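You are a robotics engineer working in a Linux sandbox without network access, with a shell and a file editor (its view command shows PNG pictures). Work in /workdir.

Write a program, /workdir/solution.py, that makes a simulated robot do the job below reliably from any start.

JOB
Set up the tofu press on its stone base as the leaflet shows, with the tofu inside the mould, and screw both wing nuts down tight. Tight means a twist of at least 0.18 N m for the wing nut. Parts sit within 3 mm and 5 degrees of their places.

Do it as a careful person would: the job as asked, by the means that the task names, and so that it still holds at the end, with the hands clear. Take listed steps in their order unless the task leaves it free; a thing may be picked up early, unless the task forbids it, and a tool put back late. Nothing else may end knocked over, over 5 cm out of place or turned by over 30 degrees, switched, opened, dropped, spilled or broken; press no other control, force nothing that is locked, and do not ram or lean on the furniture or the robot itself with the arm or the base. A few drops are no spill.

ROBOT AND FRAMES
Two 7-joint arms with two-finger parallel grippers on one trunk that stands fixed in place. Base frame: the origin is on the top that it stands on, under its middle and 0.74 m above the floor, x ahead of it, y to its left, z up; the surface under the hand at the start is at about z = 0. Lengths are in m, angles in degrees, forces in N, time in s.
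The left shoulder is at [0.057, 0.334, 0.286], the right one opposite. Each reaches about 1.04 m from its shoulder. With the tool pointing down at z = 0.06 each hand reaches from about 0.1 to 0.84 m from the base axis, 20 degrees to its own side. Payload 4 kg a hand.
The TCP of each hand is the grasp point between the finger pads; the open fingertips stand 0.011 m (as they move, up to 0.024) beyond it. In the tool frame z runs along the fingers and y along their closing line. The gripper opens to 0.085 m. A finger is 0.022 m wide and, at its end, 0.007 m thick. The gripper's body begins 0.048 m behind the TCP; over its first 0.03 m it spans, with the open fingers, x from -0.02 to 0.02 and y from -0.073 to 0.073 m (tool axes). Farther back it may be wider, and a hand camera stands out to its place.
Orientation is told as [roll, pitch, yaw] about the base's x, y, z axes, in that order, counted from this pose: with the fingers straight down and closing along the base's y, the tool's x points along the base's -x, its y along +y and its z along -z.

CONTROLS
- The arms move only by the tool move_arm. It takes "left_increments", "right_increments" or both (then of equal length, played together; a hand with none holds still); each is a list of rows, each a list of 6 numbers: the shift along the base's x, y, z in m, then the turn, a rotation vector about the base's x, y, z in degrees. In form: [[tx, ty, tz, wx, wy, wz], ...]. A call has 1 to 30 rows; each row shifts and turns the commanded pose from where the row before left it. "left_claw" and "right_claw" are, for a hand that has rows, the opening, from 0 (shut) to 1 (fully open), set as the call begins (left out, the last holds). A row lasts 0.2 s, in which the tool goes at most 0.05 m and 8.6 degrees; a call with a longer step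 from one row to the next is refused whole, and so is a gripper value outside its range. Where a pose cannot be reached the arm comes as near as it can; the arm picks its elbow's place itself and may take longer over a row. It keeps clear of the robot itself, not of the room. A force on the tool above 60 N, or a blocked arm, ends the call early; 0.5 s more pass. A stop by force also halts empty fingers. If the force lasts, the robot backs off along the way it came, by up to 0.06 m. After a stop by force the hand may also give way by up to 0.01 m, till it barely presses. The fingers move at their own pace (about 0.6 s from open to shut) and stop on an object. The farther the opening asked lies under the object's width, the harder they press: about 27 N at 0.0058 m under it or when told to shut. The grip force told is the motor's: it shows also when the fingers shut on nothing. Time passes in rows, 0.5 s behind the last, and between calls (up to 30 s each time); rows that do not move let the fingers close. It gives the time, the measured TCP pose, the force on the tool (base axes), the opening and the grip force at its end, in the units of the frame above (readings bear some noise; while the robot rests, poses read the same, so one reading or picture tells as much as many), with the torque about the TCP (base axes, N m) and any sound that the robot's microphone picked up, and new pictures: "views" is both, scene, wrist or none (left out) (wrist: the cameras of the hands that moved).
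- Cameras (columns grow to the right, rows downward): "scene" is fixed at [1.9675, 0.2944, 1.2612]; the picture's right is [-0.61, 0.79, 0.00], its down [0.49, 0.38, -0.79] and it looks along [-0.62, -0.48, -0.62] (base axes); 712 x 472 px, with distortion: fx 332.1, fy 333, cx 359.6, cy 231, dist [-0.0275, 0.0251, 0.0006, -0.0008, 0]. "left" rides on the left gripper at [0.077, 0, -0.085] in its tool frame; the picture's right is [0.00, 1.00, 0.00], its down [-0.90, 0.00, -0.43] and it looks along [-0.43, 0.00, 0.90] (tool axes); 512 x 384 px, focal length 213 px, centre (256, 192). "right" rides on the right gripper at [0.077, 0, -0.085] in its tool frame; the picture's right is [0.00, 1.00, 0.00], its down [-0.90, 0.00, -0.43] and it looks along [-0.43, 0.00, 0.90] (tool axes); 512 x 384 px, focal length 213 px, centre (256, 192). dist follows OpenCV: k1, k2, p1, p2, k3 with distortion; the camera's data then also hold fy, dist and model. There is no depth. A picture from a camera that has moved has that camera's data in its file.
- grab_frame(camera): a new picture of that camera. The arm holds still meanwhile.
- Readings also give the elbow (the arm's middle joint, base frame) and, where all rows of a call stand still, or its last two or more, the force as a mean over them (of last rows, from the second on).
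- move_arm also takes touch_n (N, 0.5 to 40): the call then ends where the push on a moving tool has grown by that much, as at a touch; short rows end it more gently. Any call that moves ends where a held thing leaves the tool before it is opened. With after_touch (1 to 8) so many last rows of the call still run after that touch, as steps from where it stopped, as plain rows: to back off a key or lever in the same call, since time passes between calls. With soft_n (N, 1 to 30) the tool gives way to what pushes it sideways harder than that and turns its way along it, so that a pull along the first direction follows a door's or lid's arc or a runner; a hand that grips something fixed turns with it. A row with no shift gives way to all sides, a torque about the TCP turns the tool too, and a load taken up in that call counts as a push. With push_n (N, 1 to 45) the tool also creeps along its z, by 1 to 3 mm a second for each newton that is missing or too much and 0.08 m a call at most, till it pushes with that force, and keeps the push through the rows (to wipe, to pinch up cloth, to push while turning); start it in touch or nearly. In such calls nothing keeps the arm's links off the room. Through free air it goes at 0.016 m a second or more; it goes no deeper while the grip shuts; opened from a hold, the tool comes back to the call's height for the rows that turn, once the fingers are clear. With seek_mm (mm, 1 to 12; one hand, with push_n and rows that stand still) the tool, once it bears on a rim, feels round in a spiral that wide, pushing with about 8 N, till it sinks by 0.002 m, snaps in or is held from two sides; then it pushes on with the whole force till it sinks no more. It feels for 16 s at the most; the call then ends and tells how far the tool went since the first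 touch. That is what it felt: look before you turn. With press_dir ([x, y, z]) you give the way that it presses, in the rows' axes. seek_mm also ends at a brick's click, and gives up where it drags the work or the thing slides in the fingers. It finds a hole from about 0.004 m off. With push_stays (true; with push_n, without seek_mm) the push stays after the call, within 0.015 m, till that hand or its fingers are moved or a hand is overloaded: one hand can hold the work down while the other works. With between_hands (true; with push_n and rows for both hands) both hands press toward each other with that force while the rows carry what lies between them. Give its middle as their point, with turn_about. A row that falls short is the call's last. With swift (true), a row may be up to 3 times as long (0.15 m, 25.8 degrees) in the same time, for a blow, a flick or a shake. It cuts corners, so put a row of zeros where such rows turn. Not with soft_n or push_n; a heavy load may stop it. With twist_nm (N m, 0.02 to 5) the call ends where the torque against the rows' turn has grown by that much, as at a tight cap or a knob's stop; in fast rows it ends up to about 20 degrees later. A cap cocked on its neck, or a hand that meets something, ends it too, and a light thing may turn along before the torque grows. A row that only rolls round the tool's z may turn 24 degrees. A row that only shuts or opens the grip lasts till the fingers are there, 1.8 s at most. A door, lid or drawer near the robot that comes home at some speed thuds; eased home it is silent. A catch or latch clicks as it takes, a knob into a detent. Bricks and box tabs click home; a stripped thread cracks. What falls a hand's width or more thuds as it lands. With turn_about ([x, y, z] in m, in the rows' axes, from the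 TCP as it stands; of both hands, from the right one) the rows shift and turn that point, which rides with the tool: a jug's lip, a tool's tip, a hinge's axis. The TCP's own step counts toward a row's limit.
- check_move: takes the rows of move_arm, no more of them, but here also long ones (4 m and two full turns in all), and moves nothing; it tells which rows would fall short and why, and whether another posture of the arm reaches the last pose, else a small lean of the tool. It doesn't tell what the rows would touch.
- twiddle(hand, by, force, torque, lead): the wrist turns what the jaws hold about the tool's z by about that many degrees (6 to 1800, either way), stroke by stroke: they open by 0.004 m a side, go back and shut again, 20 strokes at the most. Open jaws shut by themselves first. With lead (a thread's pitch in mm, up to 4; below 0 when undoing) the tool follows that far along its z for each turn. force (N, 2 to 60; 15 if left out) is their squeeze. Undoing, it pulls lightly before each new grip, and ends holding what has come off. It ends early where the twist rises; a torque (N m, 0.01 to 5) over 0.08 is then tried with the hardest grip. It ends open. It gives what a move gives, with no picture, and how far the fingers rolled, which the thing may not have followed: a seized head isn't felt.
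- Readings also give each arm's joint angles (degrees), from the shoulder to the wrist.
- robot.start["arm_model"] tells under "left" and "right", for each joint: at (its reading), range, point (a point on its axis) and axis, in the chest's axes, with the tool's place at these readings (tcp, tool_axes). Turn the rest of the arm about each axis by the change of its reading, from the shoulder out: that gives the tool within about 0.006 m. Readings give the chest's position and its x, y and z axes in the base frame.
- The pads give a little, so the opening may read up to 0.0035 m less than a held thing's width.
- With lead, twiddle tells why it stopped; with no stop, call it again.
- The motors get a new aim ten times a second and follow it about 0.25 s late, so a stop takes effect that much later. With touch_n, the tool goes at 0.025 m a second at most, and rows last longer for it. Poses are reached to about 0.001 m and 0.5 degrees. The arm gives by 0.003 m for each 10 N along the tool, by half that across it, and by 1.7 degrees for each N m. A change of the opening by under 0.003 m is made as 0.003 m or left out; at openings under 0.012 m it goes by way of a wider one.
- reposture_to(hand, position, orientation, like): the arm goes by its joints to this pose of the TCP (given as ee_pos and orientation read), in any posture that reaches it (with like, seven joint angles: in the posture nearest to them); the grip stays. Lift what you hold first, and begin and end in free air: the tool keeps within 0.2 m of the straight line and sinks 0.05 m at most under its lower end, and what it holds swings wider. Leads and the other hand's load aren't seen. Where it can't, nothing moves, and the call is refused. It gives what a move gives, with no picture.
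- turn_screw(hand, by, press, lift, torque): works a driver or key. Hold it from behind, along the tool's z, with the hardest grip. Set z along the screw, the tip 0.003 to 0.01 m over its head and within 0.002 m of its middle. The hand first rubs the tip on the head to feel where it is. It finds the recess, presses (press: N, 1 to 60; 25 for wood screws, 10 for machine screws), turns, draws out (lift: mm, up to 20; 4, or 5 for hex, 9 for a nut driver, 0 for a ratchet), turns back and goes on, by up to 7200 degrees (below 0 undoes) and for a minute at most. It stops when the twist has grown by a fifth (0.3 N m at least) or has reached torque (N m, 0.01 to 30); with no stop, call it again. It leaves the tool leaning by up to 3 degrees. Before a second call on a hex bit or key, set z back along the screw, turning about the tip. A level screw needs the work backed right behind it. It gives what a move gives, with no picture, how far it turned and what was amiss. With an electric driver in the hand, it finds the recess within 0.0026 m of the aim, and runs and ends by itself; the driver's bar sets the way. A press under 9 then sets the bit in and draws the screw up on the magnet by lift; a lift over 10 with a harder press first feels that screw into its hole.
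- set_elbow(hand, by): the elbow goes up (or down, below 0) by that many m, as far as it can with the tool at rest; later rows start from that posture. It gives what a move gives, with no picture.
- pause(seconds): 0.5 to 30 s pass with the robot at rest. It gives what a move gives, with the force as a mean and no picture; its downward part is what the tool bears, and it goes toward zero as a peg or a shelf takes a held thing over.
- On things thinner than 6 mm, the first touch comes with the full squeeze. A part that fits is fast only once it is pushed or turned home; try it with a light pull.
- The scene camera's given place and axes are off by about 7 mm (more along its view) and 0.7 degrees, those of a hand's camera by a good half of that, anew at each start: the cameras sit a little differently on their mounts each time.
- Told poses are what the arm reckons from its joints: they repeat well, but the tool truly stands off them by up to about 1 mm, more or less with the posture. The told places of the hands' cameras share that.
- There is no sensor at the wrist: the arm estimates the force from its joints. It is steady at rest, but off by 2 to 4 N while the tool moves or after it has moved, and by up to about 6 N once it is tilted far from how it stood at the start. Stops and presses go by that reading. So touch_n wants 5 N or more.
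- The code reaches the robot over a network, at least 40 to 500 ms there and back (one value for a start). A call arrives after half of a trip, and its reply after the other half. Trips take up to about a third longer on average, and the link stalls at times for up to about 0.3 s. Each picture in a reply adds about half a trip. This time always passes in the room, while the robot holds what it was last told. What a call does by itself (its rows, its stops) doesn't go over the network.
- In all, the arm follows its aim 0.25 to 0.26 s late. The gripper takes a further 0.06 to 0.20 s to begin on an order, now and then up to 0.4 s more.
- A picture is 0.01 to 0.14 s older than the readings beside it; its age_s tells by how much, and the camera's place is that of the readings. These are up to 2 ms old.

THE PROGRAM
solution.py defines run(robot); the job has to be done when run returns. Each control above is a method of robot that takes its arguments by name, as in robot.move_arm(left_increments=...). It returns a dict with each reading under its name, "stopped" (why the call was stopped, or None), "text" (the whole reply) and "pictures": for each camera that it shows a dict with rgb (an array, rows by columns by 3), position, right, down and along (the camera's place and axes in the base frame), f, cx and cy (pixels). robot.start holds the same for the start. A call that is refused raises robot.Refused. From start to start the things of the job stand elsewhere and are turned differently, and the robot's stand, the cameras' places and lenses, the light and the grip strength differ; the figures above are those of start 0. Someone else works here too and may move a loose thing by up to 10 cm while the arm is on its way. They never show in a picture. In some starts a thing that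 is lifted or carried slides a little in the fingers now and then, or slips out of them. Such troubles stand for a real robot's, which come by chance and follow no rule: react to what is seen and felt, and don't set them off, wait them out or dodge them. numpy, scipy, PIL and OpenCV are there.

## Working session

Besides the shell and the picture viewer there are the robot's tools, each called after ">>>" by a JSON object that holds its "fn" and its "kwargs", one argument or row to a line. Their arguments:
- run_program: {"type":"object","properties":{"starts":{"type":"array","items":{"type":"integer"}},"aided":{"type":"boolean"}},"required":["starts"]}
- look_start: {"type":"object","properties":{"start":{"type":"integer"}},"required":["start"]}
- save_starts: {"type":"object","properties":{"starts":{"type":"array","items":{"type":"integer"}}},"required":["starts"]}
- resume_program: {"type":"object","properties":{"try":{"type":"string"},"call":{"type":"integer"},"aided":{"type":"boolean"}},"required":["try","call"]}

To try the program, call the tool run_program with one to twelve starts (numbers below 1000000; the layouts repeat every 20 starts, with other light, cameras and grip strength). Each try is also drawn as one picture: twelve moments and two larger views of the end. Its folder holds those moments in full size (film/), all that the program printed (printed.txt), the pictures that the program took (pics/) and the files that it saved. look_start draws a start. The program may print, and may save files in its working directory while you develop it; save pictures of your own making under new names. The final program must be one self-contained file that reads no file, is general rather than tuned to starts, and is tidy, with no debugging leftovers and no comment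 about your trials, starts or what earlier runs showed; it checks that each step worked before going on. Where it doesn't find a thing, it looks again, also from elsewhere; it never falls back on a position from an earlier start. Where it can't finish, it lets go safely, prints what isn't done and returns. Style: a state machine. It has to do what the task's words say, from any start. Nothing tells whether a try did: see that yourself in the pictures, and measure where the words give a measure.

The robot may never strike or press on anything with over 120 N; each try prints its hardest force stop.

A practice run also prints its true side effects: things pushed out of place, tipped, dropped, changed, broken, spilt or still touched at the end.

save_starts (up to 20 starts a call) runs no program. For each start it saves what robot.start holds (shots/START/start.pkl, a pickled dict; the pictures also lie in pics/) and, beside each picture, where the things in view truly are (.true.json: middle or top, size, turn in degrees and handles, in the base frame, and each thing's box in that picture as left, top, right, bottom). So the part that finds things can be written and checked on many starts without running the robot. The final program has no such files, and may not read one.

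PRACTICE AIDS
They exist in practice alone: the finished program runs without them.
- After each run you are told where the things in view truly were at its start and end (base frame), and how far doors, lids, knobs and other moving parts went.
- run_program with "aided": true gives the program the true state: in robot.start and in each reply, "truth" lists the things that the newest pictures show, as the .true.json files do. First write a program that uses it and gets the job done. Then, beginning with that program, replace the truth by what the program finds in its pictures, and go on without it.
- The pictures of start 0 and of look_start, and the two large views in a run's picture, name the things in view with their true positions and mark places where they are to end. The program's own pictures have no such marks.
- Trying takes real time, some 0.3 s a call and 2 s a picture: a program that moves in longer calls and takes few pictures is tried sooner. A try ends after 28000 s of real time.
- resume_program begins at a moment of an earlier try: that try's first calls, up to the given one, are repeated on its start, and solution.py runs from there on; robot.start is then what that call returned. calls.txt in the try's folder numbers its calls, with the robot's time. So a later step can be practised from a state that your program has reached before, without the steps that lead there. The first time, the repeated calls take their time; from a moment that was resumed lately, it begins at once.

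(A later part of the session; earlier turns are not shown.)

View /workdir/v/right.png

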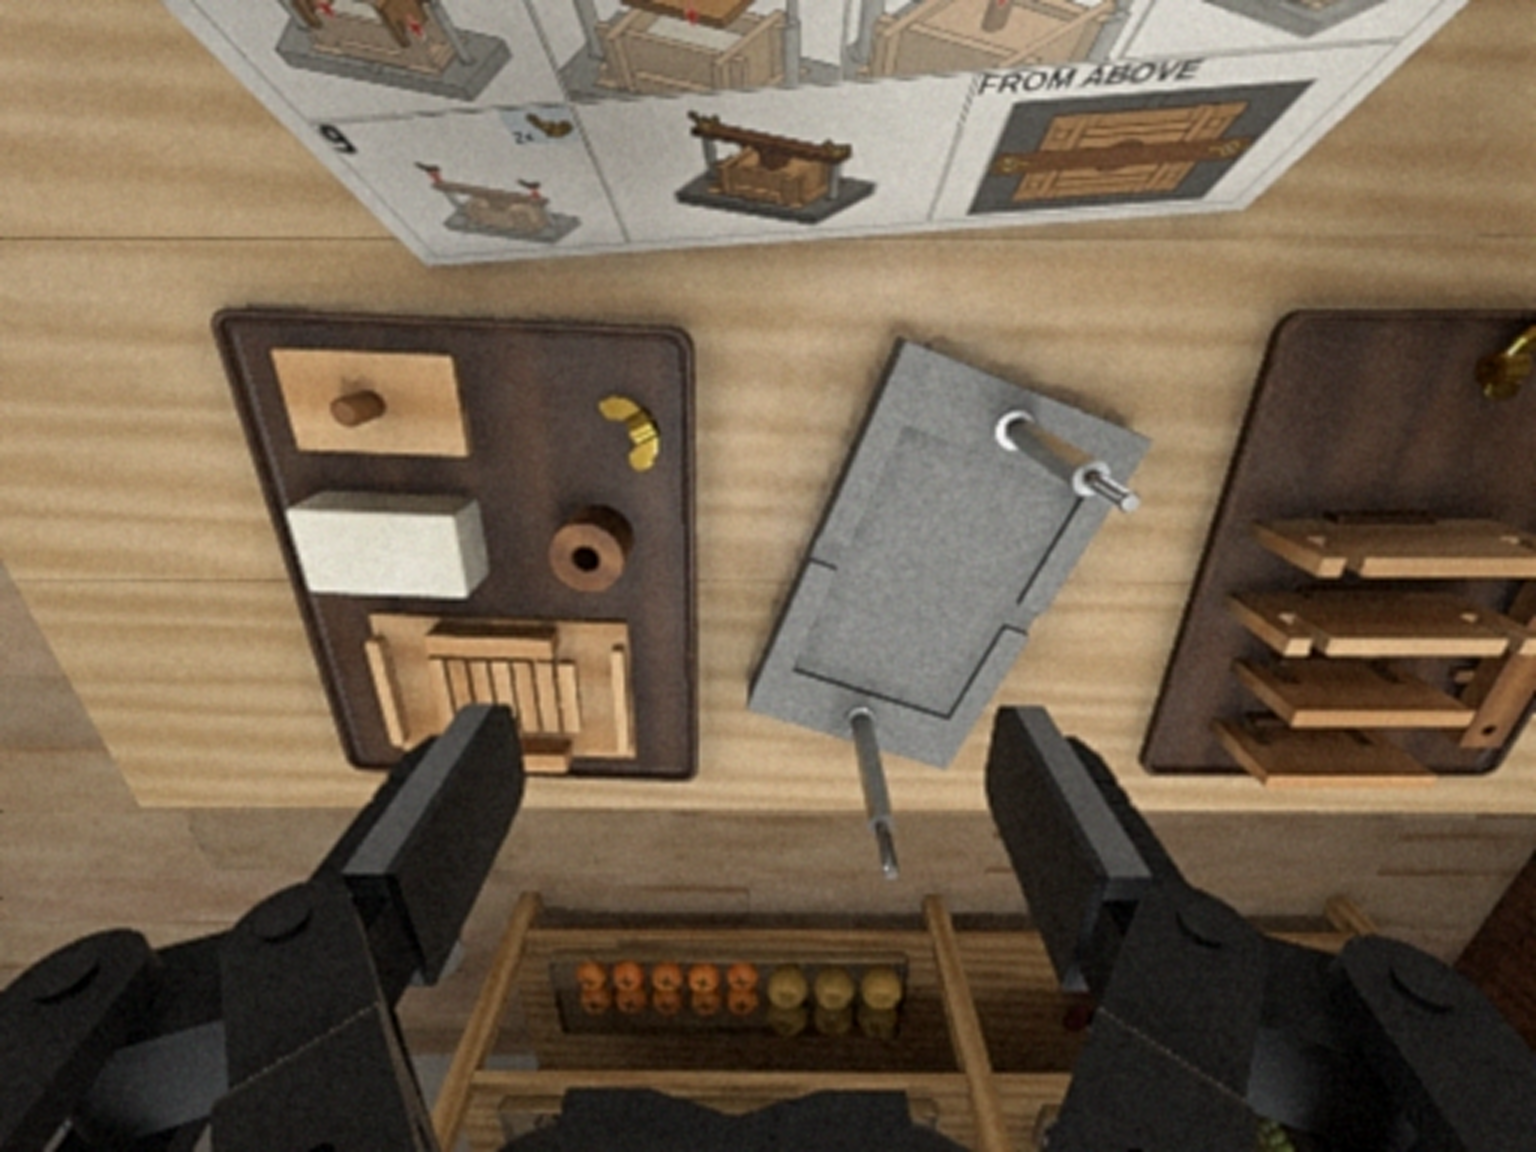

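View /workdir/v/left.png

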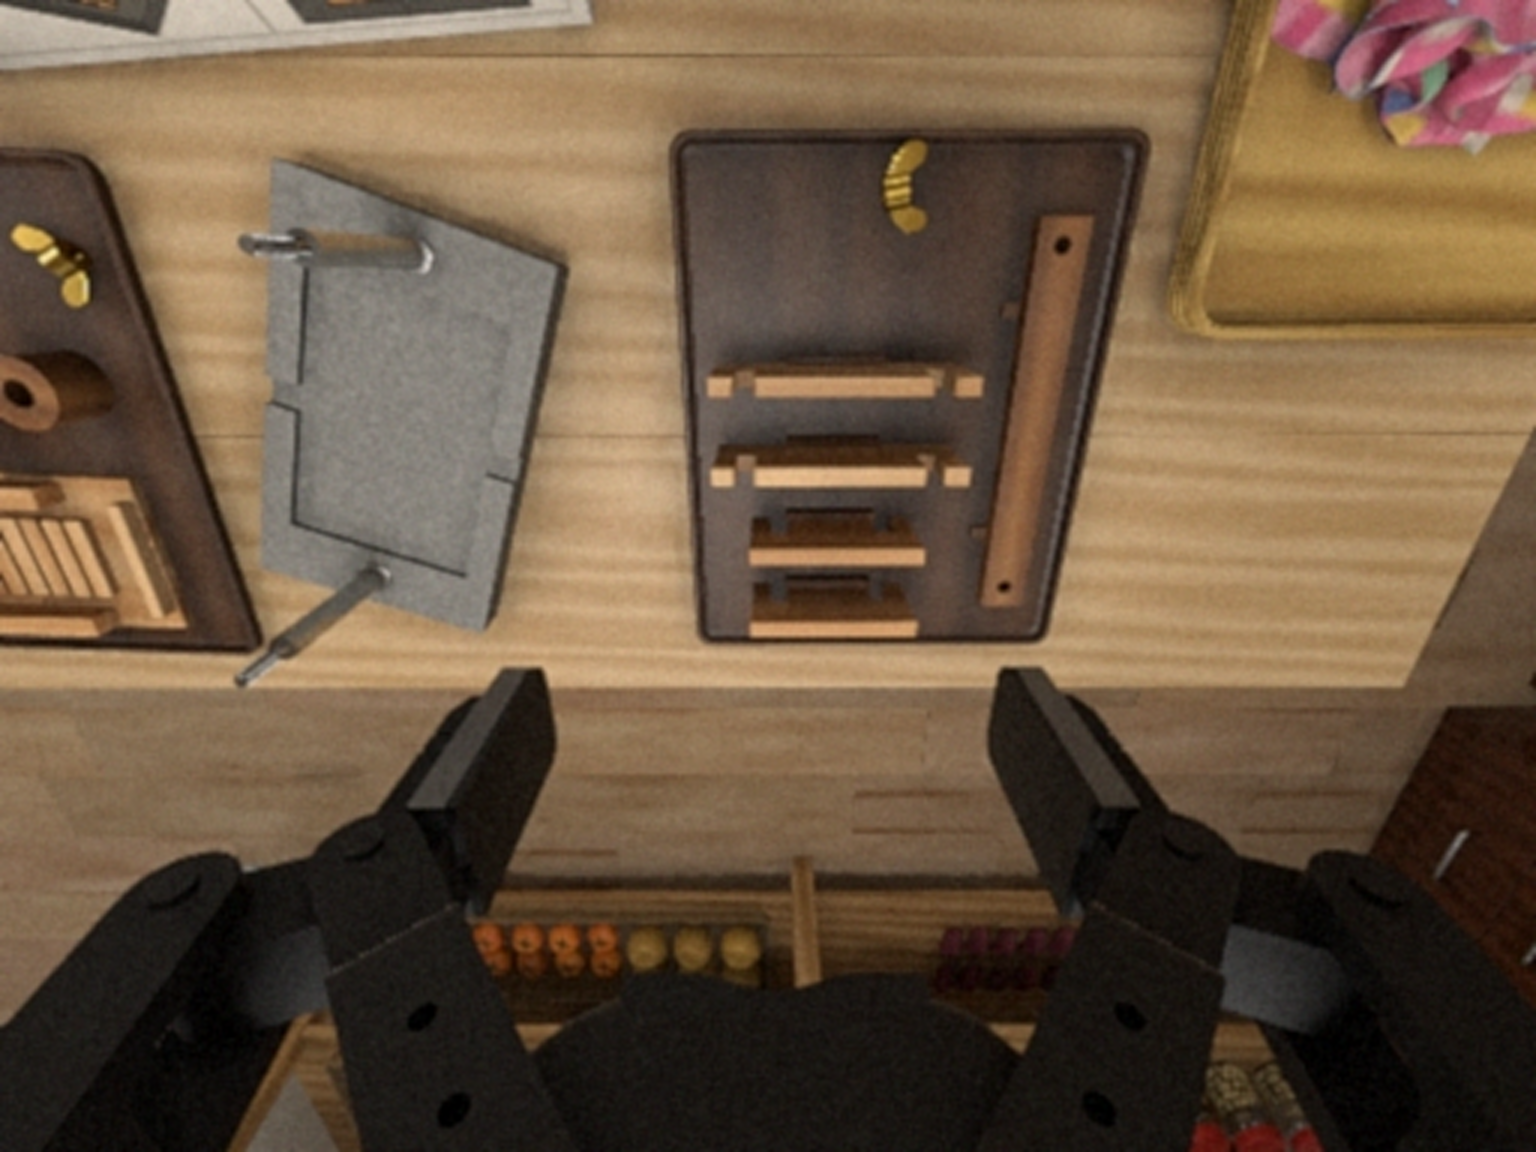

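View /workdir/v/scene.png

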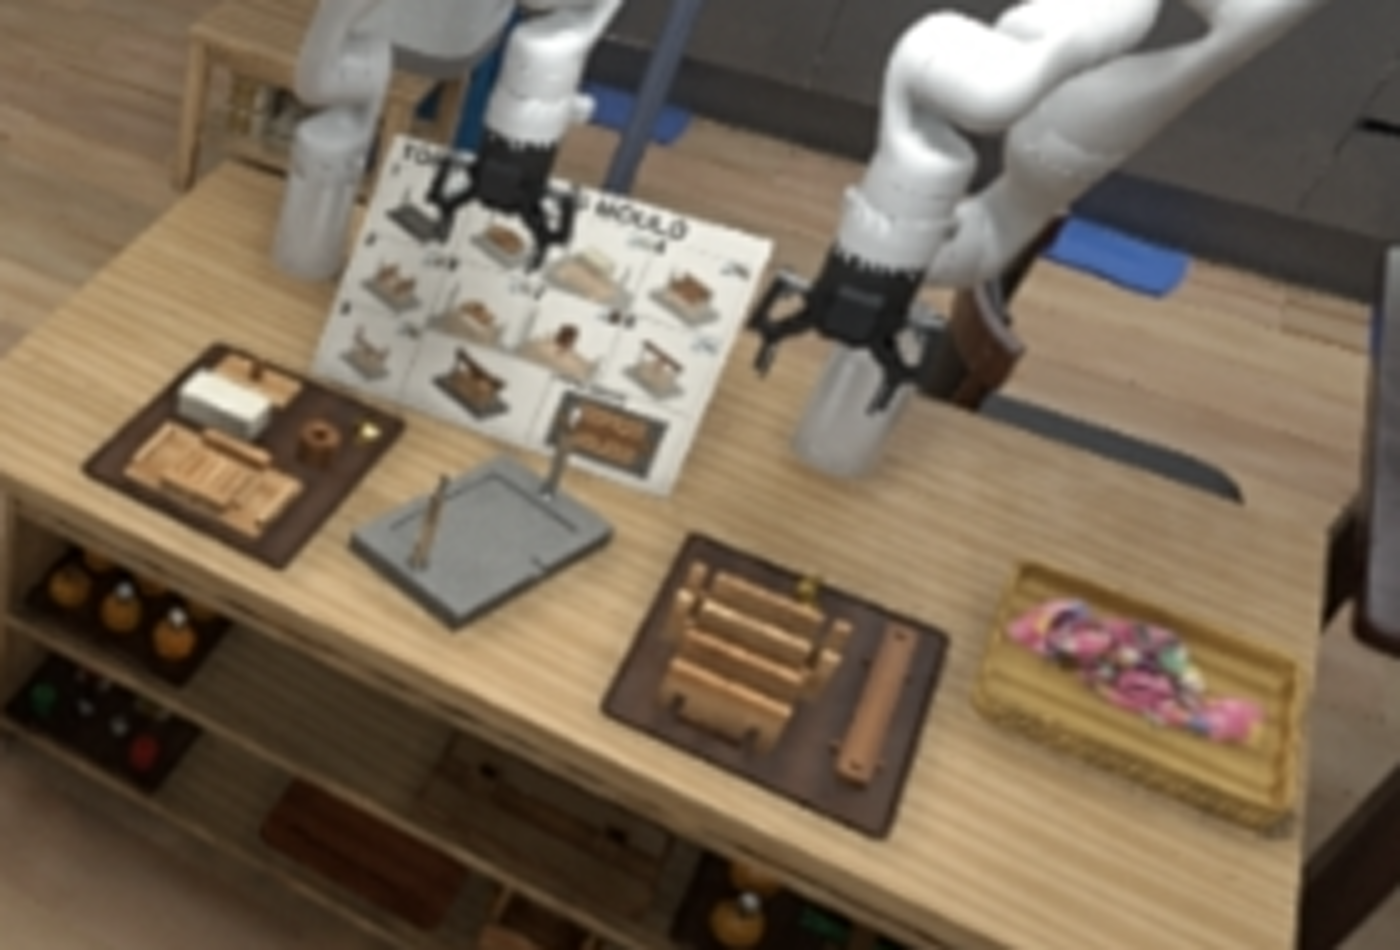

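```bash
cd /workdir; python3 -c "
import json,pickle
for i in range(20):
    s=pickle.load(open(f'shots/{i}/start.pkl','rb'))
    print('---',i,s['left_ee_pos'],s['left_orientation'],s['right_ee_pos'],s['right_orientation'],s['chest position'],s['left']['f'],s['right']['f'], s['right'].get('dist'))
    T={}
    for c in ['scene','left','right']:
        d=json.load(open(f'shots/{i}/pics/000_{c}.true.json'))
        for t in d['things']:
            if 'size' in t: T[(t['name'],tuple(t['centre']))]=t
            else: print('   ??',t)
    if i<8: continue
    for k in sorted(T):
        t=T[k]
        if 'mould board' in t['name'] and 'tray' not in t['name'] and t['yaw']==90 and t['tilt']==0 : continue
        print('  ',t['name'][:14],t['centre'],t['yaw'],t['tilt'] or '',end=';')
    print()
"
python3 -c "
import cv2,numpy as np
for k in range(2):
    ims=[]
    for i in range(10*k,10*k+10):
        a=cv2.imread(f'shots/{i}/pics/000_right.png')[:300]; b=cv2.imread(f'shots/{i}/pics/000_left.png')[:300]
        im=np.hstack([a,b]); cv2.putText(im,str(i),(5,25),0,1,(0,0,255),2); ims.append(im)
    cv2.imwrite(f'v/all{k}.png',np.vstack([np.hstack(ims[j:j+2]) for j in range(0,10,2)]))
"
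```

```text
Traceback (most recent call last):
  File "<string>", line 5, in <module>
    print('---',i,s['left_ee_pos'],s['left_orientation'],s['right_ee_pos'],s['right_orientation'],s['chest position'],s['left']['f'],s['right']['f'], s['right'].get('dist'))
                                                                                                                      ~^^^^^^^^
KeyError: 'left'
```

View /workdir/v/all0.png

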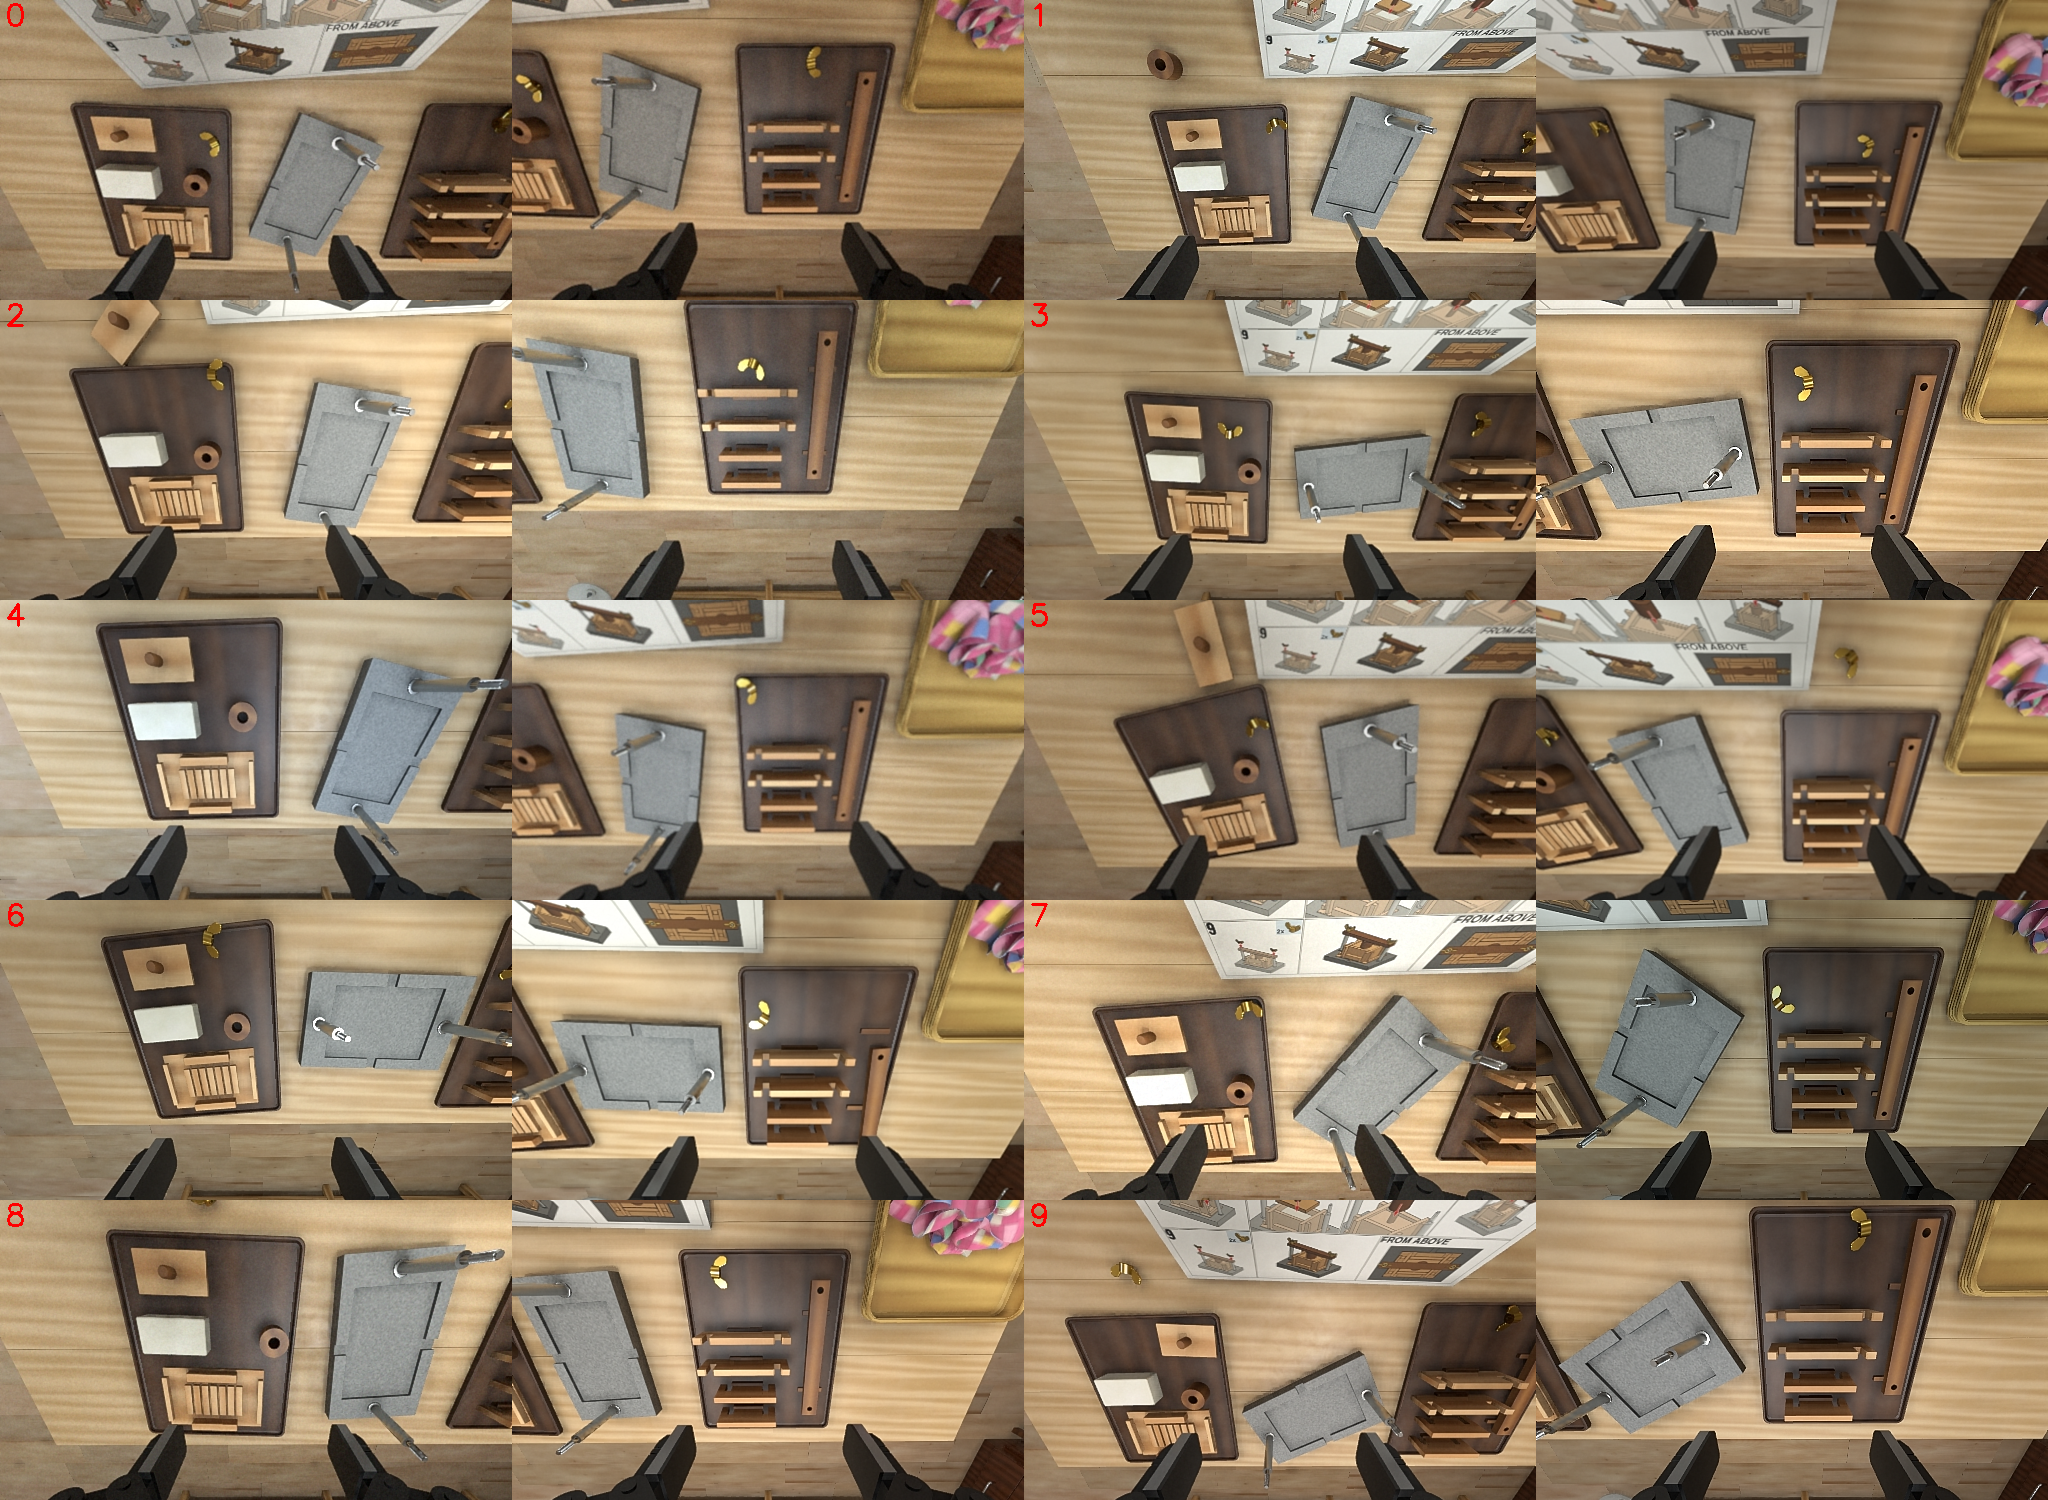

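View /workdir/v/all1.png

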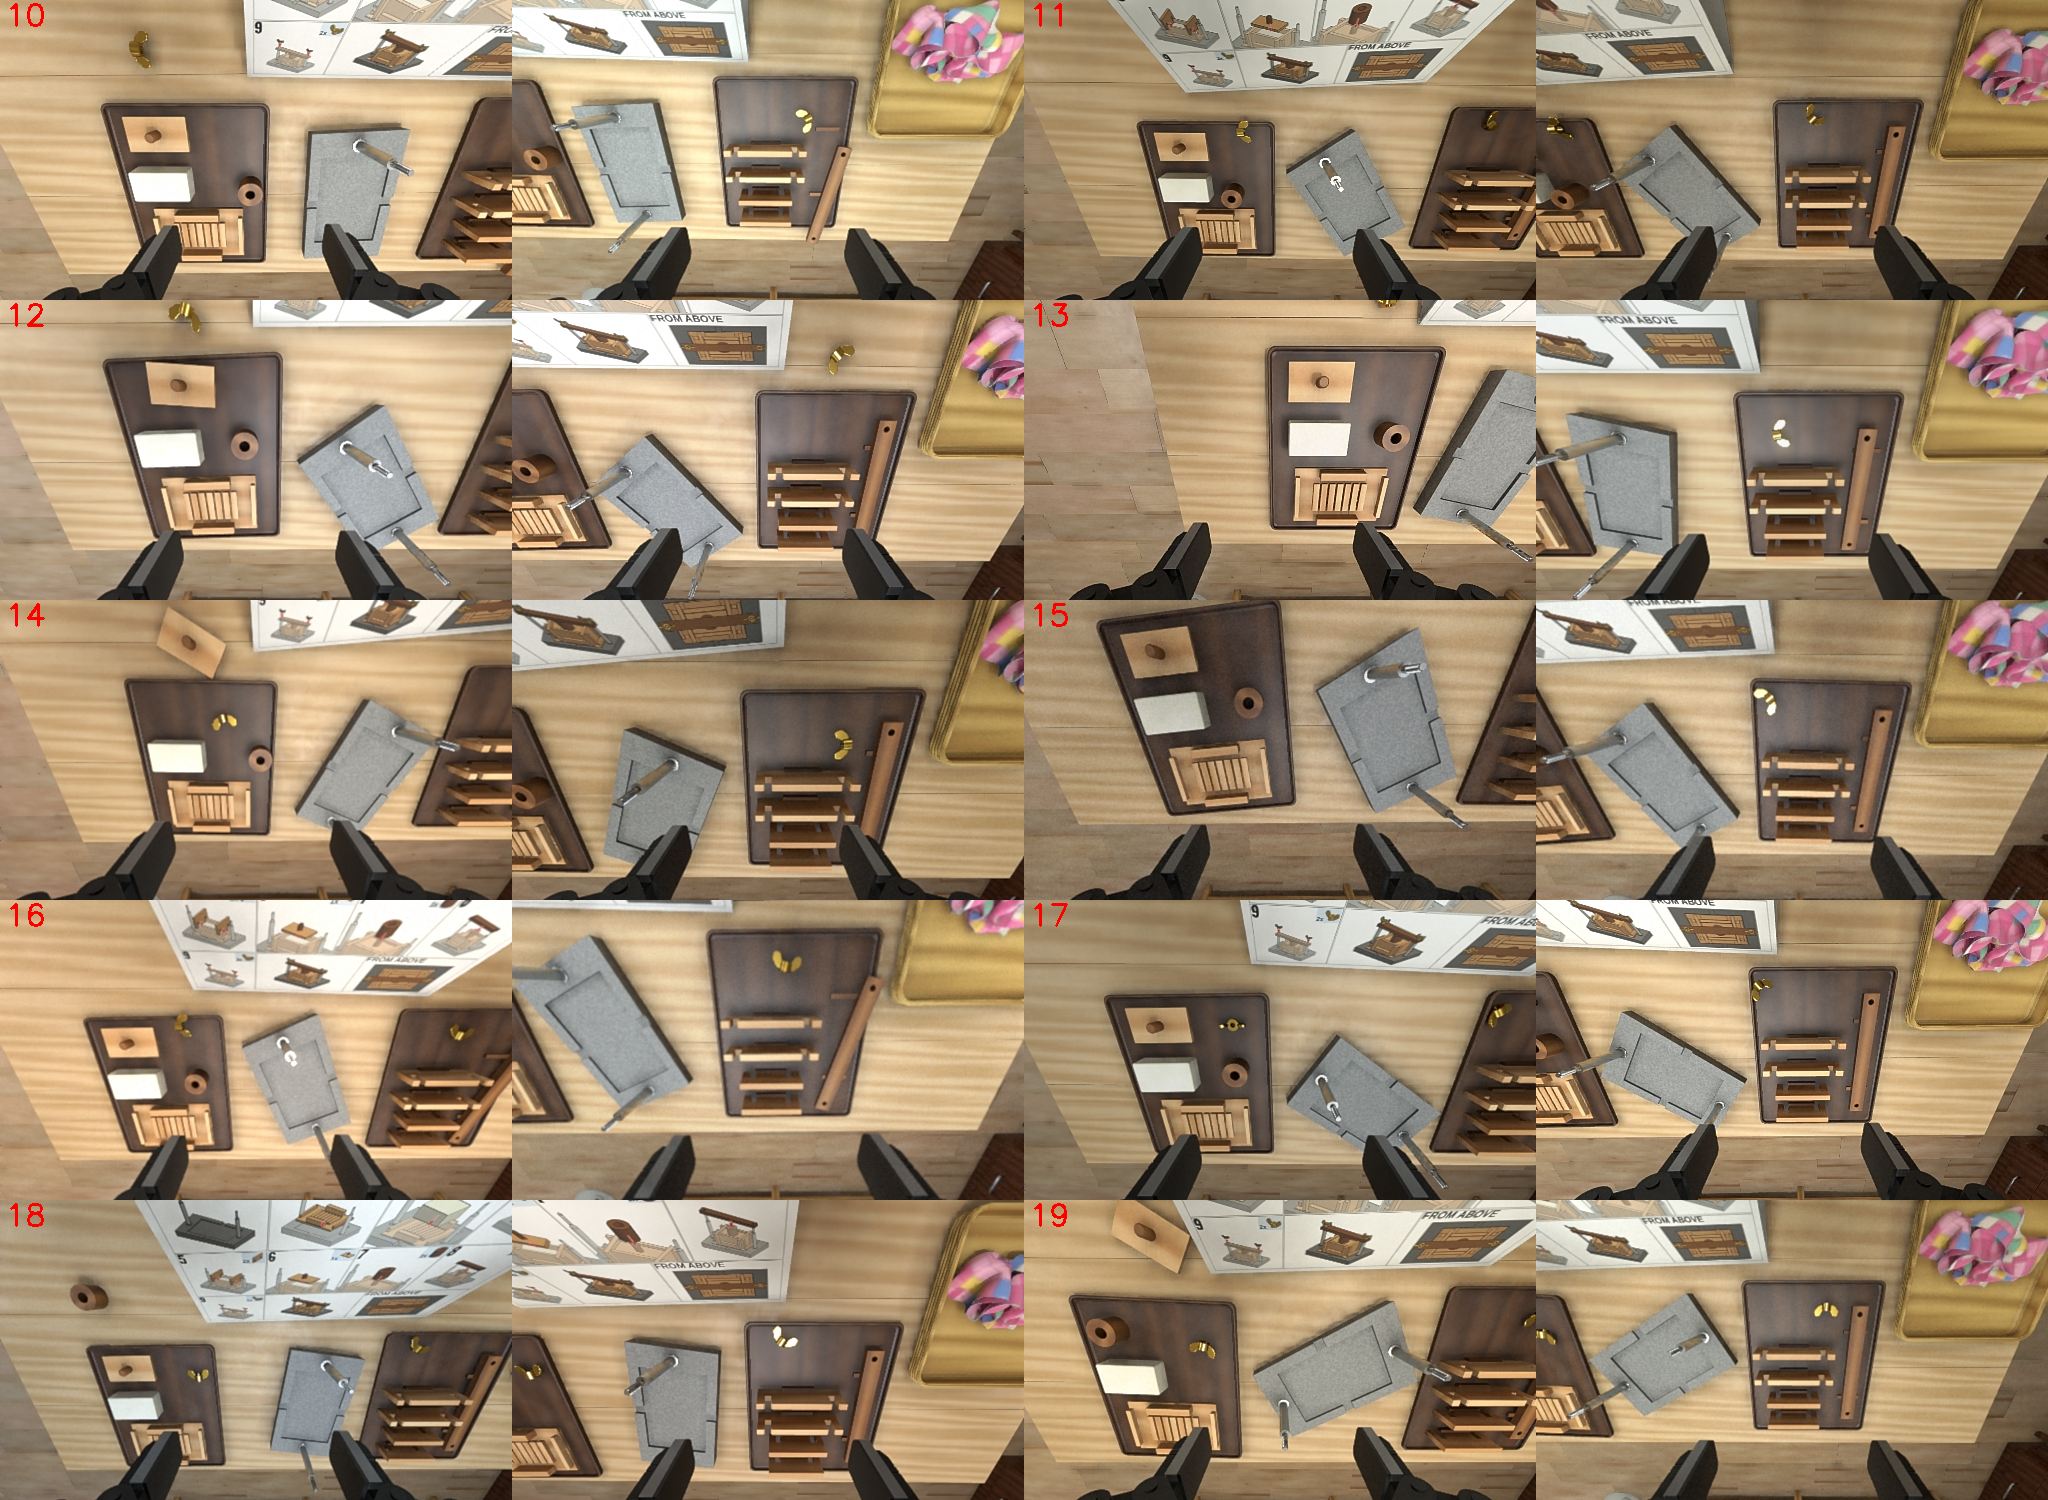

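```bash
cd /workdir; python3 -c "
import json,pickle
for i in range(20):
    s=pickle.load(open(f'shots/{i}/start.pkl','rb'))
    P=s['pictures']
    print('---',i,s['left_ee_pos'],s['left_orientation'],s['right_ee_pos'],s['right_orientation'],s['chest position'],P['left']['f'],P['right']['f'], P['right'].get('dist'), P['scene']['position'])
    T={}
    for c in ['scene','left','right']:
        d=json.load(open(f'shots/{i}/pics/000_{c}.true.json'))
        for t in d['things']:
            if 'size' in t: T[(t['name'],tuple(t['centre']))]=t
            elif i==9: print('   ??',t)
    if i<8: continue
    for k in sorted(T):
        t=T[k]
        if 'mould board' in t['name'] and 'tray' not in t['name'] and t['yaw']==90 and t['tilt']==0 : continue
        print('  ',t['name'][:14],t['centre'],t['yaw'],t['tilt'] or '',end=';')
    print()
"

```

```text
--- 0 [0.4596, 0.2895, 0.3291] [0.0, 0.0, 0.1] [0.374, -0.0404, 0.2967] [0.0, 0.0, 0.0] [0.0002, 0.0, 0.2859] 213.2 213.2 None [1.9675 0.2944 1.2612]
--- 1 [0.4227, 0.1814, 0.3341] [0.0, 0.0, 0.1] [0.4308, -0.1622, 0.3543] [0.2, -0.1, 0.1] [0.0001, 0.0001, 0.2859] 213.2 213.2 None [1.4726 1.0869 0.9126]
--- 2 [0.5185, 0.3534, 0.3311] [0.0, 0.0, 0.0] [0.4491, -0.0988, 0.3085] [0.0, -0.1, 0.0] [-0.0, -0.0, 0.2856] 213.2 213.2 None [0.8053 0.9483 0.5743]
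--- 3 [0.4966, 0.2221, 0.2689] [0.0, 0.0, -0.1] [0.4388, -0.139, 0.3367] [0.0, 0.0, 0.0] [0.0001, -0.0001, 0.2858] 213.2 213.2 None [1.8337 0.8902 1.0973]
--- 4 [0.4149, 0.1976, 0.3236] [0.0, 0.0, 0.0] [0.4927, -0.2296, 0.2868] [0.0, 0.0, 0.0] [0.0001, 0.0002, 0.2857] 213.2 213.2 None [1.6505 0.4084 1.231 ]
--- 5 [0.4116, 0.2047, 0.2837] [0.1, 0.0, -0.1] [0.4331, -0.1551, 0.2946] [0.0, 0.0, 0.1] [0.0001, 0.0001, 0.2859] 213.2 213.2 None [1.1239 0.8386 0.7547]
--- 6 [0.4224, 0.1836, 0.2824] [-0.1, 0.0, 0.2] [0.4922, -0.2323, 0.3144] [0.1, 0.0, -0.1] [-0.0002, -0.0, 0.2856] 213.2 213.2 None [1.0148 0.8017 0.813 ]
--- 7 [0.4955, 0.2231, 0.2879] [0.0, 0.0, 0.0] [0.4379, -0.1402, 0.2637] [0.0, 0.0, 0.0] [0.0, -0.0001, 0.2858] 213.2 213.2 None [1.4474 1.0149 1.1316]
--- 8 [0.498, 0.2196, 0.2996] [0.0, -0.1, 0.1] [0.5208, -0.2773, 0.256] [0.0, 0.0, 0.0] [0.0001, 0.0001, 0.2859] 213.2 213.2 None [1.3821 1.0869 0.5676]
   block of tofu [0.503, -0.397, 0.023] 88.0 ;   drain board [0.617, -0.351, 0.019] 88.0 ;   mould board tr [0.525, 0.215, 0.009] 90.0 ;   press crossbar [0.525, 0.3, 0.02] -180.0 ;   pressing board [0.422, -0.394, 0.024] 88.0 ;   round pressure [0.513, -0.252, 0.023] -131.0 ;   stone press ba [0.523, -0.083, 0.076] -176.0 ;   tofu press lea [0.241, -0.071, 0.133] 89.0 ;   tofu tray [0.537, -0.348, 0.007] 88.0 ;   wing nut [0.335, -0.337, 0.009] -59.0 90;   wing nut [0.396, 0.146, 0.014] 176.0 90;
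--- 9 [0.4869, 0.2414, 0.2645] [0.0, 0.0, 0.0] [0.3714, -0.0559, 0.3054] [0.0, 0.0, 0.1] [-0.0, -0.0002, 0.2856] 213.2 213.2 None [1.2239 1.1383 0.9146]
   block of tofu [0.463, -0.335, 0.023] 91.0 ;   drain board [0.574, -0.282, 0.019] 91.0 ;   mould board tr [0.475, 0.315, 0.009] 90.0 ;   press crossbar [0.45, 0.406, 0.02] -180.0 ;   pressing board [0.376, -0.216, 0.024] -92.0 ;   round pressure [0.477, -0.214, 0.023] -2.0 ;   stone press ba [0.522, 0.015, 0.076] -62.0 ;   tofu press lea [0.189, 0.013, 0.133] 88.0 ;   tofu tray [0.494, -0.284, 0.007] 91.0 ;   wing nut [0.272, -0.292, 0.009] 71.0 90;   wing nut [0.34, 0.326, 0.014] 10.0 90;
--- 10 [0.4604, 0.2881, 0.3546] [-0.1, -0.1, 0.0] [0.4309, -0.1614, 0.269] [-0.1, -0.1, 0.0] [0.0001, -0.0, 0.2857] 213.2 213.2 None [1.7742 0.9045 1.2012]
   block of tofu [0.496, -0.317, 0.023] 89.0 ;   drain board [0.609, -0.268, 0.019] 89.0 ;   mould board tr [0.525, 0.315, 0.009] 90.0 ;   press crossbar [0.603, 0.413, 0.02] -11.0 ;   pressing board [0.415, -0.316, 0.024] 89.0 ;   round pressure [0.511, -0.168, 0.023] -144.0 ;   stone press ba [0.536, 0.008, 0.076] 2.0 ;   tofu press lea [0.242, 0.043, 0.133] 89.0 ;   tofu tray [0.529, -0.267, 0.007] 89.0 ;   wing nut [0.301, -0.316, 0.009] 174.0 90;   wing nut [0.438, 0.355, 0.014] 26.0 90;
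--- 11 [0.3708, 0.2702, 0.3247] [0.0, 0.1, -0.1] [0.3685, -0.0764, 0.3388] [0.0, 0.0, 0.0] [-0.0001, 0.0001, 0.2857] 213.2 213.2 None [1.2767 1.0609 1.2098]
   block of tofu [0.472, -0.268, 0.023] 90.0 ;   drain board [0.584, -0.218, 0.019] 90.0 ;   mould board tr [0.475, 0.365, 0.009] 90.0 ;   press crossbar [0.475, 0.45, 0.02] -180.0 ;   pressing board [0.391, -0.268, 0.024] 90.0 ;   round pressure [0.49, -0.175, 0.023] 2.0 ;   stone press ba [0.501, 0.067, 0.076] -145.0 ;   tofu press lea [0.189, -0.041, 0.133] 93.0 ;   tofu tray [0.504, -0.218, 0.007] 90.0 ;   wing nut [0.342, 0.308, 0.014] -135.0 90;   wing nut [0.361, -0.146, 0.014] -175.0 90;
--- 12 [0.4341, 0.1521, 0.3056] [0.0, 0.0, 0.0] [0.4903, -0.2346, 0.2841] [0.0, -0.1, 0.0] [0.0001, 0.0001, 0.2858] 213.2 213.2 None [1.0211 0.8104 0.7042]
   block of tofu [0.499, -0.374, 0.023] 92.0 ;   drain board [0.61, -0.321, 0.019] 92.0 ;   mould board tr [0.525, 0.265, 0.009] 90.0 ;   press crossbar [0.525, 0.35, 0.02] -180.0 ;   pressing board [0.409, -0.346, 0.024] -94.0 ;   round pressure [0.493, -0.254, 0.023] 92.0 ;   stone press ba [0.58, -0.03, 0.076] 38.0 ;   tofu press lea [0.24, -0.03, 0.133] 90.0 ;   tofu tray [0.53, -0.323, 0.007] 92.0 ;   wing nut [0.32, 0.262, 0.009] 139.0 90;   wing nut [0.325, -0.33, 0.009] 67.0 90;
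--- 13 [0.4376, 0.323, 0.2854] [0.0, -0.1, 0.0] [0.4994, -0.3348, 0.2848] [0.0, -0.1, 0.0] [-0.0001, -0.0001, 0.2858] 213.2 213.2 None [1.5675 1.5537 0.823 ]
   block of tofu [0.493, -0.275, 0.023] 90.0 ;   drain board [0.605, -0.225, 0.019] 90.0 ;   mould board tr [0.525, 0.365, 0.009] 90.0 ;   press crossbar [0.535, 0.44, 0.02] -1.0 ;   pressing board [0.412, -0.275, 0.024] 90.0 ;   round pressure [0.49, -0.155, 0.023] 90.0 ;   stone press ba [0.532, 0.034, 0.076] -12.0 ;   tofu press lea [0.244, 0.069, 0.133] 90.0 ;   tofu tray [0.525, -0.225, 0.007] 90.0 ;   wing nut [0.307, -0.191, 0.009] -88.0 90;   wing nut [0.427, 0.306, 0.014] -169.0 90;
--- 14 [0.4425, 0.1252, 0.25] [0.0, 0.0, 0.1] [0.4702, -0.2737, 0.3308] [0.0, -0.1, 0.0] [0.0001, -0.0002, 0.286] 213.2 213.2 None [1.9502 0.8022 0.9027]
   block of tofu [0.511, -0.415, 0.023] 89.0 ;   drain board [0.624, -0.367, 0.019] 89.0 ;   mould board tr [0.525, 0.215, 0.009] 90.0 ;   press crossbar [0.525, 0.3, 0.02] -180.0 ;   pressing board [0.335, -0.372, 0.019] -119.0 ;   round pressure [0.516, -0.262, 0.023] -99.0 ;   stone press ba [0.56, -0.064, 0.076] -25.0 ;   tofu press lea [0.234, -0.07, 0.133] 94.0 ;   tofu tray [0.544, -0.365, 0.007] 89.0 ;   wing nut [0.441, 0.238, 0.014] 6.0 90;   wing nut [0.451, -0.328, 0.014] 103.0 90;
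--- 15 [0.4085, 0.2119, 0.3119] [0.2, 0.0, 0.1] [0.5014, -0.2097, 0.2901] [0.1, -0.2, 0.0] [-0.0001, 0.0, 0.2858] 213.2 213.2 None [1.1638 0.6679 1.067 ]
   block of tofu [0.456, -0.375, 0.023] 95.0 ;   drain board [0.563, -0.315, 0.019] 95.0 ;   long mould boa [0.44, 0.237, 0.035] 89.0 ;   long mould boa [0.49, 0.236, 0.035] 89.0 ;   mould board tr [0.475, 0.271, 0.009] 89.0 ;   press crossbar [0.477, 0.356, 0.02] 179.0 ;   pressing board [0.376, -0.383, 0.024] 95.0 ;   round pressure [0.442, -0.256, 0.023] 95.0 ;   short mould bo [0.54, 0.235, 0.035] 89.0 ;   short mould bo [0.59, 0.234, 0.035] 89.0 ;   stone press ba [0.496, -0.025, 0.076] -150.0 ;   tofu press lea [0.192, -0.03, 0.133] 92.0 ;   tofu tray [0.484, -0.323, 0.007] 95.0 ;   wing nut [0.269, -0.324, 0.009] 148.0 90;   wing nut [0.346, 0.17, 0.014] 37.0 90;
--- 16 [0.4671, 0.2788, 0.3141] [-0.1, -0.2, 0.4] [0.3666, -0.0819, 0.3362] [-0.1, 0.0, 0.1] [0.0001, 0.0001, 0.2858] 213.2 213.2 None [1.1149 1.1645 0.9886]
   block of tofu [0.456, -0.321, 0.023] 91.0 ;   drain board [0.567, -0.27, 0.019] 91.0 ;   mould board tr [0.475, 0.315, 0.009] 90.0 ;   press crossbar [0.494, 0.41, 0.02] -15.0 ;   pressing board [0.375, -0.323, 0.024] 91.0 ;   round pressure [0.451, -0.202, 0.023] 91.0 ;   stone press ba [0.467, 0.01, 0.076] -156.0 ;   tofu press lea [0.192, 0.02, 0.133] 88.0 ;   tofu tray [0.487, -0.271, 0.007] 91.0 ;   wing nut [0.343, -0.218, 0.014] -180.0 90;   wing nut [0.358, 0.304, 0.014] -104.0 90;
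--- 17 [0.4791, 0.2574, 0.3425] [0.0, -0.1, 0.0] [0.4386, -0.1383, 0.2971] [0.1, 0.0, 0.0] [0.0, 0.0002, 0.2857] 213.2 213.2 None [1.4914 0.6961 0.9179]
   block of tofu [0.5, -0.336, 0.023] 91.0 ;   drain board [0.611, -0.284, 0.019] 91.0 ;   mould board tr [0.525, 0.315, 0.009] 90.0 ;   press crossbar [0.525, 0.4, 0.02] -180.0 ;   pressing board [0.419, -0.337, 0.024] 91.0 ;   round pressure [0.495, -0.216, 0.023] 91.0 ;   stone press ba [0.566, 0.017, 0.076] 56.0 ;   tofu press lea [0.242, 0.03, 0.133] 88.0 ;   tofu tray [0.531, -0.285, 0.007] 91.0 ;   wing nut [0.398, 0.206, 0.014] 132.0 90;   wing nut [0.417, -0.217, 0.017] 91.0 ;
--- 18 [0.3996, 0.2276, 0.2872] [0.0, -0.1, 0.1] [0.369, -0.0744, 0.3497] [0.0, 0.0, 0.0] [0.0001, -0.0, 0.2857] 213.2 213.2 None [1.1035 0.7672 0.9796]
   block of tofu [0.517, -0.336, 0.023] 91.0 ;   drain board [0.628, -0.284, 0.019] 91.0 ;   mould board tr [0.525, 0.315, 0.009] 90.0 ;   press crossbar [0.525, 0.4, 0.02] -180.0 ;   pressing board [0.436, -0.337, 0.024] 91.0 ;   round pressure [0.3, -0.37, 0.018] -34.0 ;   stone press ba [0.527, 0.053, 0.076] -8.0 ;   tofu press lea [0.244, 0.039, 0.133] 91.0 ;   tofu tray [0.548, -0.285, 0.007] 91.0 ;   wing nut [0.391, 0.25, 0.014] -123.0 90;   wing nut [0.449, -0.194, 0.014] -87.0 90;
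--- 19 [0.4675, 0.2781, 0.3538] [-0.1, 0.0, 0.2] [0.453, -0.0795, 0.2836] [0.0, 0.0, 0.0] [0.0002, -0.0, 0.2857] 213.2 213.2 None [1.563  0.9883 1.1146]
   block of tofu [0.511, -0.335, 0.023] 88.0 ;   drain board [0.624, -0.289, 0.019] 88.0 ;   mould board tr [0.525, 0.315, 0.009] 90.0 ;   press crossbar [0.525, 0.4, 0.02] -180.0 ;   pressing board [0.303, -0.262, 0.019] 60.0 ;   round pressure [0.433, -0.353, 0.023] -3.0 ;   stone press ba [0.512, 0.018, 0.076] -61.0 ;   tofu press lea [0.248, 0.022, 0.133] 92.0 ;   tofu tray [0.544, -0.286, 0.007] 88.0 ;   wing nut [0.414, 0.34, 0.014] 90.0 90;   wing nut [0.463, -0.211, 0.014] 70.0 90;
```

>>> {"fn": "look_start", "kwargs": {
  "start": 17
}}

```text
time: 0.0
left_ee_pos: [0.4791, 0.2574, 0.3425]
left_orientation: [0.0, -0.1, 0.0]
left_ft_force: [0.0, 0.0, 0.0]
left_moment: [0.0, 0.0, 0.0]
left_grip_width: 0.0852
left_grasp_force: 0.0
left_joint angles: [-28.4, 25.5, -60.1, 80.2, 22.0, 86.6, 149.6]
left_elbow: [0.2109, 0.4218, 0.668]
right_ee_pos: [0.4386, -0.1383, 0.2971]
right_orientation: [0.1, 0.0, 0.0]
right_ft_force: [0.0, 0.0, 0.0]
right_moment: [0.0, 0.0, 0.0]
right_grip_width: 0.0852
right_grasp_force: 0.0
right_joint angles: [-0.4, 20.9, -38.4, 87.5, 13.2, 76.1, 140.6]
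right_elbow: [0.2061, -0.338, 0.68]
chest position: [0.0, 0.0002, 0.2857]
chest axes: [[1.0, 0.0004, 0.0], [-0.0004, 1.0, 0.0], [0.0, 0.0, 1.0]]
pictures: runs/002_start17/pics/000_scene.png, runs/002_start17/pics/000_right.png, runs/002_start17/pics/000_left.png
```

View /workdir/runs/002_start17/pics/000_right.png

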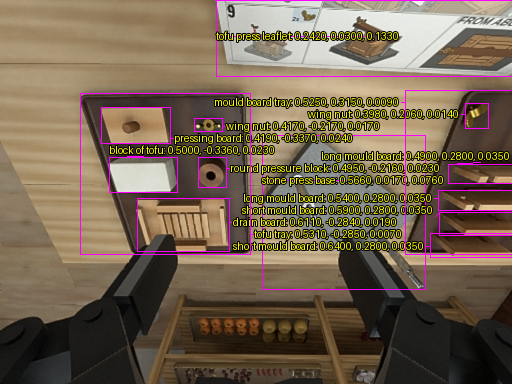

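```bash
cd /workdir; mkdir -p dev; cat > dev/ex_common.py <<'EOF'
import numpy as np, pickle, time
from scipy.spatial.transform import Rotation as Rot
R0 = np.diag([-1., 1., -1.])
def ori2R(o): return Rot.from_euler('xyz', o, degrees=True).as_matrix() @ R0
def R2ori(R): return Rot.from_matrix(R @ R0.T).as_euler('xyz', degrees=True)
def rz(a): return Rot.from_euler('z', a, degrees=True).as_matrix()
def ry(a): return Rot.from_euler('y', a, degrees=True).as_matrix()
def rx(a): return Rot.from_euler('x', a, degrees=True).as_matrix()
def down(yaw): return rz(yaw) @ R0
class Ex:
    def __init__(s, robot):
        s.r = robot; s.last = robot.start; s.log = []
    def pose(s, h): return np.array(s.last[h+'_ee_pos']), ori2R(s.last[h+'_orientation'])
    def go(s, h, p, R=None, claw=None, step=0.04, astep=8., **kw):
        p0, Ra = s.pose(h)
        if R is None: R = Ra
        d = np.array(p)-p0; w = Rot.from_matrix(R@Ra.T).as_rotvec(degrees=True)
        n = max(1, int(np.ceil(max(np.linalg.norm(d)/step, np.linalg.norm(w)/astep))))
        rows = [list(d/n)+list(w/n)]*n
        while rows:
            a = {h+'_increments': rows[:30]}; rows = rows[30:]
            if claw is not None: a[h+'_claw'] = claw
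            s.last = s.r.move_arm(**a, **kw)
            if s.last['stopped']: print('STOP', s.last['stopped']); break
        p1, R1 = s.pose(h)
        print('go', h, np.round(p,4), 'err', np.round((p1-p)*1000,1), 'aerr', round(float(np.degrees(Rot.from_matrix(R@R1.T).magnitude())),2), 'F', s.last[h+'_ft_force'], 'w', s.last[h+'_grip_width'], 'J', s.last[h+'_joint angles'])
        return s.last
    def claw(s, h, w):
        s.last = s.r.move_arm(**{h+'_increments': [[0]*6], h+'_claw': float(np.clip(w/0.085,0,1))})
        print('claw', h, w, s.last[h+'_grip_width'], s.last[h+'_grasp_force'])
    def snap(s, h, tag=''):
        o = s.r.grab_frame(camera=h)
        s.log.append((tag, h, o['pictures'][h], o.get('truth'), {k:v for k,v in s.last.items() if k not in ('pictures','text','arm_model')}))
        pickle.dump(s.log, open('log.pkl','wb'))
        return o
    def campose(s, h, cam, R):
        return np.array(cam) - R @ np.array([0.077,0,-0.085])
EOF
cat > dev/ex1.py <<'EOF'
def run(robot):
    e = Ex(robot)
    print(robot.start.keys())
    h='right'
    # leaflet: hand turned so that the camera looks back at it
    e.go(h,[0.45,-0.05,0.33],down(0))
    R=ry(55)@R0
    e.go(h,[0.42,-0.02,0.25],R)
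    o=e.snap(h,'leaf'); print(o.keys()); print(o['text'])
    R=ry(70)@R0
    for y in (-0.12,-0.02,0.09):
        for (x,z) in ((0.27,0.20),(0.32,0.12)):
            pass
    for y in (-0.12,-0.02,0.09):
        e.go(h,[0.315,y,0.17],ry(65)@R0); e.snap(h,'leaf')
EOF
cat dev/ex_common.py dev/ex1.py > solution.py
```

```text
(no output)
```

```bash
cd /workdir; cat > dev/ex1.py <<'EOF'
def run(robot):
    e = Ex(robot)
    h='right'
    e.go(h,[0.45,-0.05,0.33],down(-90))
    e.go(h,[0.45,-0.05,0.33],down(-179))
    R=ry(29)@down(-180)
    n=np.array([0.81,0,0.59]); up=np.array([-0.59,0,0.81]); c=np.array([0.184,-0.015,0.133])
    e.go(h,e.campose(h,c+n*0.30,R),R)
    o=e.snap(h,'leaf'); print(o.keys()); print(o['text'])
    for v in (0.09,0.0,-0.05):
        for y in (-0.11,0.0,0.11):
            e.go(h,e.campose(h,c+n*0.17+up*v+[0,y,0],R),R); e.snap(h,'leaf')
    e.go(h,[0.45,-0.05,0.33],down(-180))
EOF
cat dev/ex_common.py dev/ex1.py > solution.py
```

```text
(no output)
```

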